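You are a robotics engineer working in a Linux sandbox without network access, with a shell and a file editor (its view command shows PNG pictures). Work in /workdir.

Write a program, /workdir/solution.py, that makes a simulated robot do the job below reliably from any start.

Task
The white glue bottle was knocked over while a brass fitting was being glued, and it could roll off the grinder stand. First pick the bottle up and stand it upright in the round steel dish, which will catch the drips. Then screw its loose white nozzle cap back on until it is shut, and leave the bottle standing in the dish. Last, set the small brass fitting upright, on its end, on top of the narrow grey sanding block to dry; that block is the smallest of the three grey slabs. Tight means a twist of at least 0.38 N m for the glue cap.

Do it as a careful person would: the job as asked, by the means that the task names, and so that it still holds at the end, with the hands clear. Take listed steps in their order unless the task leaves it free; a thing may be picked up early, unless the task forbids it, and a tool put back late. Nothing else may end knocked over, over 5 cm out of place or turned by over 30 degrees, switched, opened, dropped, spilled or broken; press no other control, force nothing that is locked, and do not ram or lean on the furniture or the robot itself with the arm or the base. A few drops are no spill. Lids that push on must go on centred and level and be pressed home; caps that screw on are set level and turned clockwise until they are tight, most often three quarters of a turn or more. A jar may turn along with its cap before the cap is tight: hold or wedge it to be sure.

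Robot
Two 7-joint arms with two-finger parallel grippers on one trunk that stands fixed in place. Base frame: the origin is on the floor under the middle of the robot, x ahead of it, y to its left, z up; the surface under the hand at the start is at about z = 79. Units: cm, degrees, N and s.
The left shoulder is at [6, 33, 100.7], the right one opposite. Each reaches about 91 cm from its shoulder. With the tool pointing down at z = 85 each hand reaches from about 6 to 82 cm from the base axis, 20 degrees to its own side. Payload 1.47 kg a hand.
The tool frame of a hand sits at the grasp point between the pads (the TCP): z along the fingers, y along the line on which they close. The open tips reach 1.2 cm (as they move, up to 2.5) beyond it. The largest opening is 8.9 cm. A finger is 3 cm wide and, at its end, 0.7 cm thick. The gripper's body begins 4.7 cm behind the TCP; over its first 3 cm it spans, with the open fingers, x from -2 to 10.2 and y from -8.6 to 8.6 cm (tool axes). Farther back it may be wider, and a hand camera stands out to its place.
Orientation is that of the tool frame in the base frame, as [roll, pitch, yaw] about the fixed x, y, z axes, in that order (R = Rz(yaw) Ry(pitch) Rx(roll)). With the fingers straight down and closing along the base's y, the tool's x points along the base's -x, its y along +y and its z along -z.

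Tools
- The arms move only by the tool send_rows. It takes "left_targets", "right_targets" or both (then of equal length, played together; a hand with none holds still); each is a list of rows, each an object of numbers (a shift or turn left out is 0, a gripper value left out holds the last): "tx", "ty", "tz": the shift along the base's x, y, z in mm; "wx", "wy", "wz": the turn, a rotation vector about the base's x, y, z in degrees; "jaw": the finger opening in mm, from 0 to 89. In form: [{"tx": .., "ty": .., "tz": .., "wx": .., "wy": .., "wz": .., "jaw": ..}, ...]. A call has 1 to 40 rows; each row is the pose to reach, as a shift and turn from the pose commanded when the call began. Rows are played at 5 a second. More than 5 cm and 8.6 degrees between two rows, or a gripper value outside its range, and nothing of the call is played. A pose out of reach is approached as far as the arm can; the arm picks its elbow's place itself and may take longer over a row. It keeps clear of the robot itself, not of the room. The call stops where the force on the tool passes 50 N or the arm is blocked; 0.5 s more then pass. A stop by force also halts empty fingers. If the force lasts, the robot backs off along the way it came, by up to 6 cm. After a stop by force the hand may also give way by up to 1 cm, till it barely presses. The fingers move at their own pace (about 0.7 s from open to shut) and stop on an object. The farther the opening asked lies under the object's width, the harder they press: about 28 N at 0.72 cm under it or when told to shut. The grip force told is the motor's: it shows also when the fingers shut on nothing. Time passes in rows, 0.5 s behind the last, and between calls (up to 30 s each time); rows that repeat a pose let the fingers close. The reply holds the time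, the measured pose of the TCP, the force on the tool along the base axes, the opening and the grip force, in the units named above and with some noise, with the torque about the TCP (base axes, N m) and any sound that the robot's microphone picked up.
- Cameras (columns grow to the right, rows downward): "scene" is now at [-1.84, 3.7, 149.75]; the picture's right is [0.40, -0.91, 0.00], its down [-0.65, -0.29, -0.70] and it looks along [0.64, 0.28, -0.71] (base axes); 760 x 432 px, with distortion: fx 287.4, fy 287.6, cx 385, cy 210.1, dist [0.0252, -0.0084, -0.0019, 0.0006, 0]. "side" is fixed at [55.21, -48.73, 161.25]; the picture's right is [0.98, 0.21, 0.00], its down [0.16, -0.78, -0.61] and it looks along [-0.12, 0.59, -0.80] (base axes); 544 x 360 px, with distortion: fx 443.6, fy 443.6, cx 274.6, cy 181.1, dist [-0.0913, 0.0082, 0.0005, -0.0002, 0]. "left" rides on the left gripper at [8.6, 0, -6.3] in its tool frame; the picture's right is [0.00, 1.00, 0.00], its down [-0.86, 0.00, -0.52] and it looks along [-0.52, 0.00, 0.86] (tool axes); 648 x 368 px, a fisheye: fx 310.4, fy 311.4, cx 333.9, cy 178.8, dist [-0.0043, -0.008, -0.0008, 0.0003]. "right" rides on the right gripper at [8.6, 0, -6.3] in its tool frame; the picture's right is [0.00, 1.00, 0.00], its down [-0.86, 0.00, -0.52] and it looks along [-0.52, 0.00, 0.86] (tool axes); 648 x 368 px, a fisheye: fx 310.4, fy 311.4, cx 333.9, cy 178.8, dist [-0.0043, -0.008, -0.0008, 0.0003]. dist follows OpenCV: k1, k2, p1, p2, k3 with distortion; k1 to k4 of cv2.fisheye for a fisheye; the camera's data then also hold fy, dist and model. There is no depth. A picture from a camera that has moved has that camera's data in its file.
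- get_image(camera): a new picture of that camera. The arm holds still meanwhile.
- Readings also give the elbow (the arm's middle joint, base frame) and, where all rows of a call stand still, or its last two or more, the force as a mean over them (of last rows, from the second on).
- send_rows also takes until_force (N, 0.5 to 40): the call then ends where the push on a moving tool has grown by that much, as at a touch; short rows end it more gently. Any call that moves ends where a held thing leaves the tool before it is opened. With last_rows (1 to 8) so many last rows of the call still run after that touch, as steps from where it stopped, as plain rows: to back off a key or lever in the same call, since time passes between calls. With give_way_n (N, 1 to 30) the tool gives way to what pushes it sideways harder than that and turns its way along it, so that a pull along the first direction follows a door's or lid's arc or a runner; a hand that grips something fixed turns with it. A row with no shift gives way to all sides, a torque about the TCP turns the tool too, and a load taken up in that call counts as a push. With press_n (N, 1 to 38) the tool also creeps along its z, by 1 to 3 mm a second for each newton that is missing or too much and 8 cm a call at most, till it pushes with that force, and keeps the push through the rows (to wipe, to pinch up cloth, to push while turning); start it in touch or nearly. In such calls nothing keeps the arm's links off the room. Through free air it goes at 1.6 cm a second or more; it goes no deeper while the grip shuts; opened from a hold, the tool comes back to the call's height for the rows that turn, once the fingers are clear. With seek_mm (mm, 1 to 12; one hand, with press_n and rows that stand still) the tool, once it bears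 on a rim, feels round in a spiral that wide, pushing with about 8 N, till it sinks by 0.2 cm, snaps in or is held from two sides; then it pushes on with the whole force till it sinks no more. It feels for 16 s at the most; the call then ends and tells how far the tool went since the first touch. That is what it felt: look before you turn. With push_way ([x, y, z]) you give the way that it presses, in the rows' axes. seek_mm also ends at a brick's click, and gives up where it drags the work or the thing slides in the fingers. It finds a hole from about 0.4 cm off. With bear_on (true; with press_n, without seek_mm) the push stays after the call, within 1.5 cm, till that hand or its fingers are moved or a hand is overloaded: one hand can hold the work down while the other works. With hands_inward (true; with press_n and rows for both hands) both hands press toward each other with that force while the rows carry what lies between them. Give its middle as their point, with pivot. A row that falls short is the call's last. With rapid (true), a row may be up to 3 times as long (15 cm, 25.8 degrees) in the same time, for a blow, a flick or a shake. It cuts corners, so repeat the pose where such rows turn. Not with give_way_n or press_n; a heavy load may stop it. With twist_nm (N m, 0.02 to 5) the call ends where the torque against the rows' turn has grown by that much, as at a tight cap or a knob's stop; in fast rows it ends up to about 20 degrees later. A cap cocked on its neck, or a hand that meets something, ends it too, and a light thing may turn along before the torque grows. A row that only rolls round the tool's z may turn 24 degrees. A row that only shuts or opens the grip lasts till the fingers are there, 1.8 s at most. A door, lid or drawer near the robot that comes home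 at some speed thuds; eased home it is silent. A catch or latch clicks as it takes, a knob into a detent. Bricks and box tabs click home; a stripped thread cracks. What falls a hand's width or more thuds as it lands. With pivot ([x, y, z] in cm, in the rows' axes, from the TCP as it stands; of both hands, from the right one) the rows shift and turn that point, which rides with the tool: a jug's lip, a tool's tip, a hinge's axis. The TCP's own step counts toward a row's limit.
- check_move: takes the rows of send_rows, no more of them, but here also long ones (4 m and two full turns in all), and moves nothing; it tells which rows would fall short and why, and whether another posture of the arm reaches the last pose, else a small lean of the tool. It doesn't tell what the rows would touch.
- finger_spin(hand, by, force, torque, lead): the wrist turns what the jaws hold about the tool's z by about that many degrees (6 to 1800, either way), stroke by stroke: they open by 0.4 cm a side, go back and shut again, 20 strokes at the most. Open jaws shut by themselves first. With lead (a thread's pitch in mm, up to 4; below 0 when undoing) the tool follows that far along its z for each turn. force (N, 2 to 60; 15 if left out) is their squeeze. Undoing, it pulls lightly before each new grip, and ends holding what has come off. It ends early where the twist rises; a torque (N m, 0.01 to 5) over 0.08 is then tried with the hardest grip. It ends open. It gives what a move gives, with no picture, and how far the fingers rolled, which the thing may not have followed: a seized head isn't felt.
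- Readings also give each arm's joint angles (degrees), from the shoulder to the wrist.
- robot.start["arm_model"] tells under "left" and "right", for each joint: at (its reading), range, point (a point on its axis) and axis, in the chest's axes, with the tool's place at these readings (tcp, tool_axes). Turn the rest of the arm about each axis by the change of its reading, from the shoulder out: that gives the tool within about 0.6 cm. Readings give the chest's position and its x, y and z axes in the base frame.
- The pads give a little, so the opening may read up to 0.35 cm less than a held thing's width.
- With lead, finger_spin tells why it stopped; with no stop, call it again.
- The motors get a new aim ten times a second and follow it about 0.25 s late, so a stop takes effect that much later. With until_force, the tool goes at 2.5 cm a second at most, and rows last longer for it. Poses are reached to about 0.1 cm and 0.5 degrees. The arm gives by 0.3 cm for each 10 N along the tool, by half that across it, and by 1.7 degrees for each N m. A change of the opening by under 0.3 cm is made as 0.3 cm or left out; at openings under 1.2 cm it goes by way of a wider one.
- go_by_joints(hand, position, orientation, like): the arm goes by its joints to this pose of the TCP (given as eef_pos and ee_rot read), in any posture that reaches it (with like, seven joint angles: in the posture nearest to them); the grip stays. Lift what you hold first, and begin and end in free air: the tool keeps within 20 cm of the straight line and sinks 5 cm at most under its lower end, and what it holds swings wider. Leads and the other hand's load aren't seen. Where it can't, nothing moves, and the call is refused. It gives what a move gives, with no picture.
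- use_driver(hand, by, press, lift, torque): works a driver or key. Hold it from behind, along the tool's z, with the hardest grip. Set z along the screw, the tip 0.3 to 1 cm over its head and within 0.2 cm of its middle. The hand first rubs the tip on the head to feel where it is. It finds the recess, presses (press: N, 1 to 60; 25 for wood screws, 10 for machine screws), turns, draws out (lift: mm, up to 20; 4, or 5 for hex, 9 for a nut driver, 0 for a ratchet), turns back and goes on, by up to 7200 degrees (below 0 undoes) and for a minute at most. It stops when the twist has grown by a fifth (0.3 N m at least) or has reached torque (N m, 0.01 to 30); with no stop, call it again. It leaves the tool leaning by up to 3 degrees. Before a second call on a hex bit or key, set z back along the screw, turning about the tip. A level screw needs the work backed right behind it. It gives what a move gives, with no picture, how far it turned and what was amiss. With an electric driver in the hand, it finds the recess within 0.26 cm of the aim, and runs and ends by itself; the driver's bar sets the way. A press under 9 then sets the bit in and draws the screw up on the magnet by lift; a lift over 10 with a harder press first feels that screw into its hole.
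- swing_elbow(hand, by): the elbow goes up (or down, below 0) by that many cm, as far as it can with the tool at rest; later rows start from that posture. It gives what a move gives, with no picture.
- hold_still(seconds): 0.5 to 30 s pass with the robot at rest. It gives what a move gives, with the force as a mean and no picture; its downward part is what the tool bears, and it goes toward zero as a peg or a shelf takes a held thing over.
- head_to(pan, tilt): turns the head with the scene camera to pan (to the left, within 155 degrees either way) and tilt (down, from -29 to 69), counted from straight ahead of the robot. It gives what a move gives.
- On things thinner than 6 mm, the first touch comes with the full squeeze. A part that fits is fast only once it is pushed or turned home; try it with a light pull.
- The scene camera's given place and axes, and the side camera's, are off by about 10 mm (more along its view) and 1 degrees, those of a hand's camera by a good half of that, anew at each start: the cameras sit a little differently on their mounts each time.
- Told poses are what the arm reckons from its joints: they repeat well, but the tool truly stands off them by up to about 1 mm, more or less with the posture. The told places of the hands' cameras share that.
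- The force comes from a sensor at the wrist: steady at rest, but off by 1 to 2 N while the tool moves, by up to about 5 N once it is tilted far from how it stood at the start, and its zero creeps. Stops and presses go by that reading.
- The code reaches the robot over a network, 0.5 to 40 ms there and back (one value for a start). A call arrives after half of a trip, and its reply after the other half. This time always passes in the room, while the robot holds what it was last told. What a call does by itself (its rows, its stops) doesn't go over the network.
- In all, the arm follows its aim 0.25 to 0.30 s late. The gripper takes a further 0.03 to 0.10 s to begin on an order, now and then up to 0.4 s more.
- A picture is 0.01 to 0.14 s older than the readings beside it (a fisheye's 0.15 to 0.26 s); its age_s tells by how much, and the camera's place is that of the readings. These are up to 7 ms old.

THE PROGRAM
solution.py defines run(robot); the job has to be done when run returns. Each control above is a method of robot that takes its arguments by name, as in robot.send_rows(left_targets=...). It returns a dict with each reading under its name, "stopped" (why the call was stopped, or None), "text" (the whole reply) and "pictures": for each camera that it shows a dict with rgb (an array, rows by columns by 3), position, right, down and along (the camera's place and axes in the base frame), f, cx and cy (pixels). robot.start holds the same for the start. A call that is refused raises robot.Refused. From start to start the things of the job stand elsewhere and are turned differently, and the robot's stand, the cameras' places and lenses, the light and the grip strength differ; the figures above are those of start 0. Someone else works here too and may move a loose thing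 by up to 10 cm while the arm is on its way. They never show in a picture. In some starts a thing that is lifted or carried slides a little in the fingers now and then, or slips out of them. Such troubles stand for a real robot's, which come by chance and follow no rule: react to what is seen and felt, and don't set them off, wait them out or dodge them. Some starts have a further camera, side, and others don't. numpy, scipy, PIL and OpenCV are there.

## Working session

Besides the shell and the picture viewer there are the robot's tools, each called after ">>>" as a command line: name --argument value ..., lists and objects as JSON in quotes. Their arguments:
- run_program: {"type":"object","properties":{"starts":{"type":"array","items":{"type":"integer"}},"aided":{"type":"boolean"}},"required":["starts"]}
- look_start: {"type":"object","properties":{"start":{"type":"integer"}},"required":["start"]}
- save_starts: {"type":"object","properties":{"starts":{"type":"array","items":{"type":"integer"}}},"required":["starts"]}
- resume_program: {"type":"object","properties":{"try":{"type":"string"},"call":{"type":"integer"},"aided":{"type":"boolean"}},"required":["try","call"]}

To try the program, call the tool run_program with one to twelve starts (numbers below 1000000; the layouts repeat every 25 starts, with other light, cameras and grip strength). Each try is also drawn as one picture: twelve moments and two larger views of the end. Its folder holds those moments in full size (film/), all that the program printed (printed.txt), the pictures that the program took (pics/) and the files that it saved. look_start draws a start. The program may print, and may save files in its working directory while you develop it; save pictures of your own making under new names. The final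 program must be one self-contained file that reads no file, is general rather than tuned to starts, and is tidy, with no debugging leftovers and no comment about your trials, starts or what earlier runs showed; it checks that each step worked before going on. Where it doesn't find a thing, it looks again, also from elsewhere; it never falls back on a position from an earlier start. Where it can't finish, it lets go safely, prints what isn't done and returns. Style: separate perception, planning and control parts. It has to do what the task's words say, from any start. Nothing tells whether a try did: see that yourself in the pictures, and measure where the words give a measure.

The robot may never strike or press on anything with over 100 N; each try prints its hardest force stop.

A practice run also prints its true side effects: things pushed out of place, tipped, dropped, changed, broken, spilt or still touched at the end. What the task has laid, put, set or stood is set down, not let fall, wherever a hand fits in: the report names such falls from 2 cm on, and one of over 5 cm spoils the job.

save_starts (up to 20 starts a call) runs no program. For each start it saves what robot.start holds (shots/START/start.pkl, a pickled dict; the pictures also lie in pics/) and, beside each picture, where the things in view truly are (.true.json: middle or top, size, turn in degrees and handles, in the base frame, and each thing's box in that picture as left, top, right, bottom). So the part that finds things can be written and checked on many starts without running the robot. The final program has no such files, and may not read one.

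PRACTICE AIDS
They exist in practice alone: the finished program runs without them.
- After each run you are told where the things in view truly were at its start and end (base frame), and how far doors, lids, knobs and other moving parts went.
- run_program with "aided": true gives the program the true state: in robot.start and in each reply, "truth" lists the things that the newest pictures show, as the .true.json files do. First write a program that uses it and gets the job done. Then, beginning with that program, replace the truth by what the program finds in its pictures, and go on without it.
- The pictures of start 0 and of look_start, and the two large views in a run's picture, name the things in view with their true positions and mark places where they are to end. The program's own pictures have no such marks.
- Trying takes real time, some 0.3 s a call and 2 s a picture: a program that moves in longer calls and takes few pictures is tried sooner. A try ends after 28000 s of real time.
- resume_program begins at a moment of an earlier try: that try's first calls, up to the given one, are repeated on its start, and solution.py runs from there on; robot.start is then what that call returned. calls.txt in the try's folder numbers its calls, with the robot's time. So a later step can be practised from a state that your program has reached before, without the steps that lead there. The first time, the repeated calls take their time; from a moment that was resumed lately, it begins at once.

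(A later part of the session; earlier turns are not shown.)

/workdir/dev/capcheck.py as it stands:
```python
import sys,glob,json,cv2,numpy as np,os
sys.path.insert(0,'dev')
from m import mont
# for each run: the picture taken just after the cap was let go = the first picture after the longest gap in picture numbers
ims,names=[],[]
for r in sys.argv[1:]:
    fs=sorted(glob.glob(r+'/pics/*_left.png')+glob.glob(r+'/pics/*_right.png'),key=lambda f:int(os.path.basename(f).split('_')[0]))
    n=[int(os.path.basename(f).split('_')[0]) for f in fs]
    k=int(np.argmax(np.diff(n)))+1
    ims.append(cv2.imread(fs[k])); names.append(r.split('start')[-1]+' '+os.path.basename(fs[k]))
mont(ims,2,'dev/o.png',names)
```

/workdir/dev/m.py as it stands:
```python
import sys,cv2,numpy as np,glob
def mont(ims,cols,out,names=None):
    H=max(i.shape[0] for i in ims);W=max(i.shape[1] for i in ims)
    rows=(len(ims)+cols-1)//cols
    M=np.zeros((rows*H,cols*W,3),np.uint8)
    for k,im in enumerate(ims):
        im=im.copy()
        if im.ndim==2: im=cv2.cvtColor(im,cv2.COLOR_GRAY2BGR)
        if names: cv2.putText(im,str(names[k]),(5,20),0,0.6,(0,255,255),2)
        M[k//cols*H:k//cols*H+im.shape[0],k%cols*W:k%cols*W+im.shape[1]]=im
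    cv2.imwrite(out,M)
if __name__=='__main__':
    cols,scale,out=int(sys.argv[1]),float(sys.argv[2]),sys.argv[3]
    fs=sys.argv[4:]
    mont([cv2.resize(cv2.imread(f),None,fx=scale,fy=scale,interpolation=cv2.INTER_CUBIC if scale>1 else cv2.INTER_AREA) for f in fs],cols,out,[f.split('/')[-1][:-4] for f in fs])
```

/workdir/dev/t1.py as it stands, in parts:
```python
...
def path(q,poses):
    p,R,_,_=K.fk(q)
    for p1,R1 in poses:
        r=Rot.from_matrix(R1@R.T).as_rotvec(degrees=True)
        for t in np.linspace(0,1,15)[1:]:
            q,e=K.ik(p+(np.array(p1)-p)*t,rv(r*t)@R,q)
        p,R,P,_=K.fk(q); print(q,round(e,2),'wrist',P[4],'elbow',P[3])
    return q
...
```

```bash
cd /workdir
python3 dev/capcheck.py runs/059_start182845 runs/059_start904523 runs/060_start602874 runs/060_start713527 runs/060_start466249 runs/061_start630357
python3 - <<'EOF'
import glob,cv2,sys
sys.path.insert(0,'/workdir/dev')
from m import mont
rs=sorted(glob.glob('/workdir/runs/059_*')+glob.glob('/workdir/runs/06[01]_*')); ims=[]
for r in rs:
    im=cv2.imread(sorted(glob.glob(r+'/film/11_*.png'))[0]); h,w=im.shape[:2]
    ims.append(cv2.resize(im[int(.15*h):int(.75*h),int(.4*w):int(.85*w)],(400,304),interpolation=cv2.INTER_CUBIC))
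mont(ims,4,'/workdir/dev/o2.png',[r.split('start')[-1] for r in rs])
EOF
md5sum solution.py runs/061_start547594/solution.py; cat src/*.py | cmp - solution.py && echo same-as-src
grep -nE "open\(|pickle|truth|aided|imread|imwrite|TODO|debug|start [0-9]|trial run" solution.py; grep -nE "^(import|from) " solution.py; grep -h . runs/059_*/printed.txt runs/06[01]_*/printed.txt | sort | uniq -c; sed -n 1,16p solution.py
```

```text
962452dca196e0e32d3fbb88135f9308  solution.py
962452dca196e0e32d3fbb88135f9308  runs/061_start547594/solution.py
same-as-src
1163:    def in_the_open(self, stance, other_arm, margin):
1529:            start, end = (self.planner.in_the_open(stance, other_arm, margin) for stance in (now, there))
6:import itertools
7:from contextlib import suppress
8:from copy import copy
9:from dataclasses import dataclass, replace
10:from functools import lru_cache
12:import cv2
13:import numpy as np
14:from scipy import ndimage
15:from scipy.optimize import least_squares
16:from scipy.spatial.distance import cdist
17:from scipy.spatial.transform import Rotation
      2 cap tightened to 0.51 N m
      3 cap tightened to 0.52 N m
      2 cap tightened to 0.53 N m
      1 cap tightened to 0.54 N m
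      2 cap tightened to 0.55 N m
      1 cap tightened to 0.56 N m
      1 cap tightened to 0.57 N m
     12 done: screw the cap on
     12 done: stand the brass fitting on the block
     12 done: stand the glue bottle in the dish
"""Stand the glue bottle in the dish, screw its cap on, and set the brass fitting on the sanding block.

The file has five parts: models, perception, planning, control, and the job that joins them.
Lengths are in cm, angles in degrees, forces in N, and places in the robot's base frame.
"""
import itertools
from contextlib import suppress
from copy import copy
from dataclasses import dataclass, replace
from functools import lru_cache

import cv2
import numpy as np
from scipy import ndimage
from scipy.optimize import least_squares
from scipy.spatial.distance import cdist
```

View /workdir/dev/o.png

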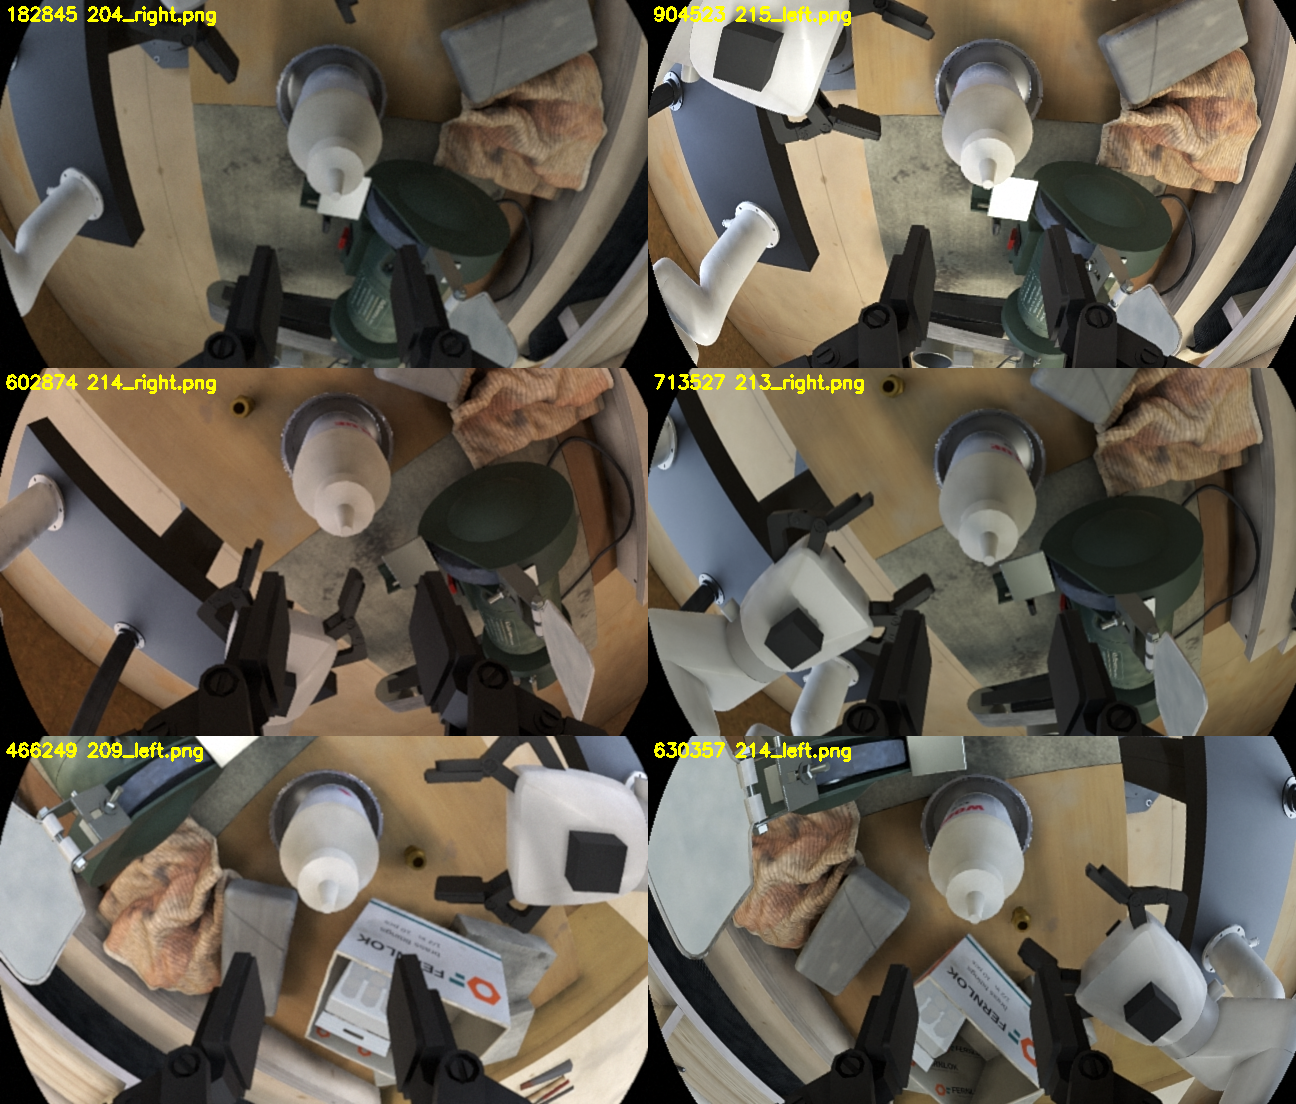

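View /workdir/dev/o2.png

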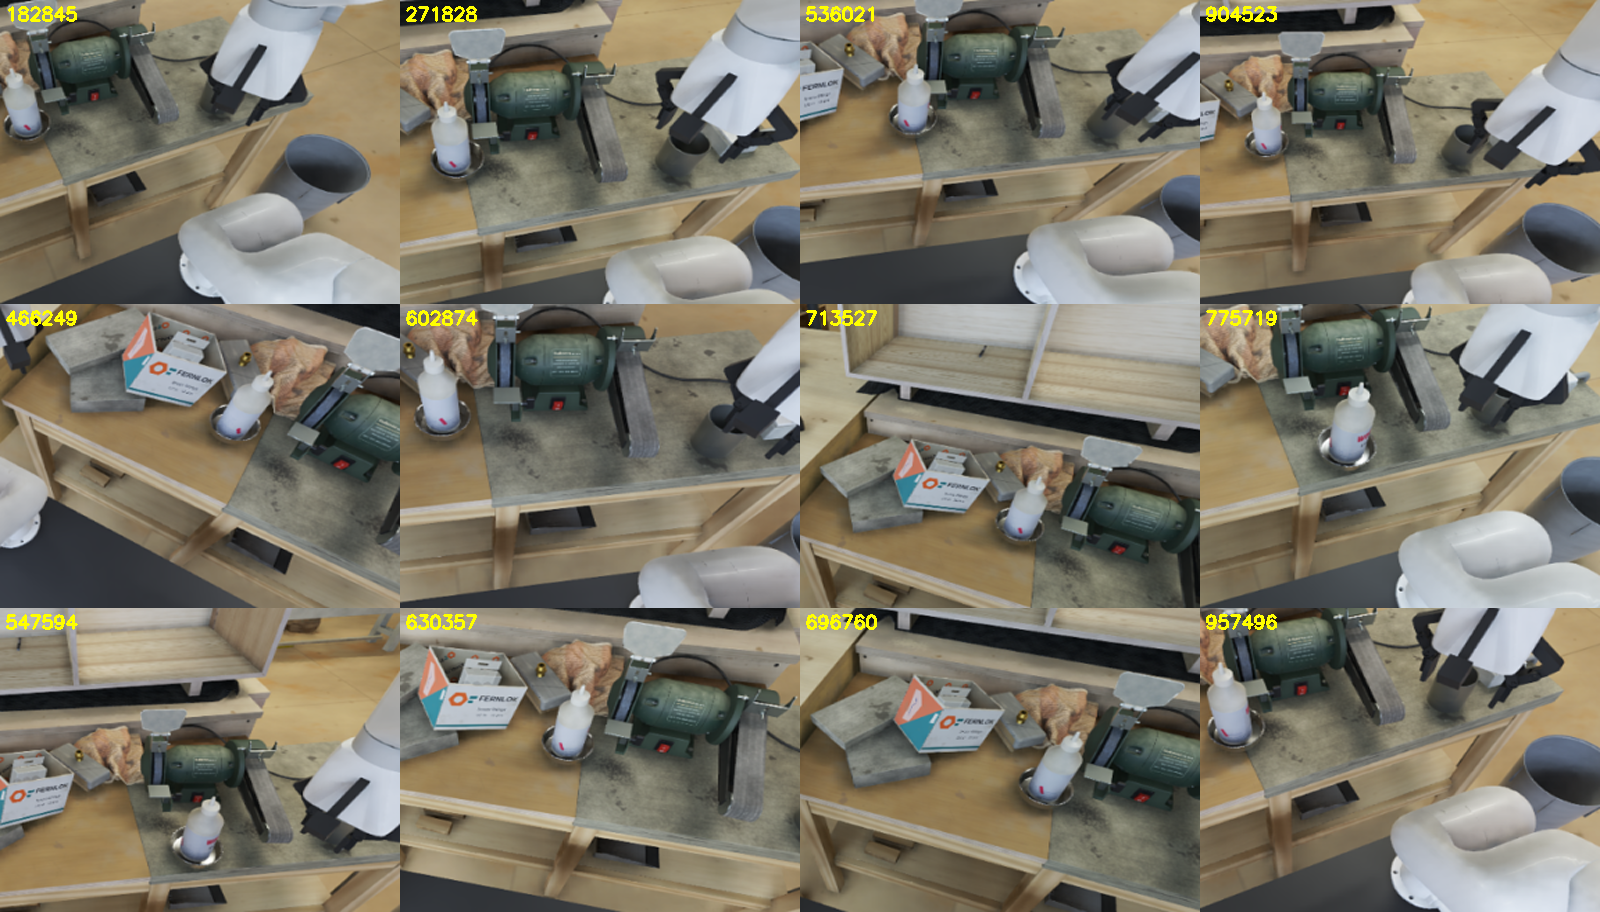

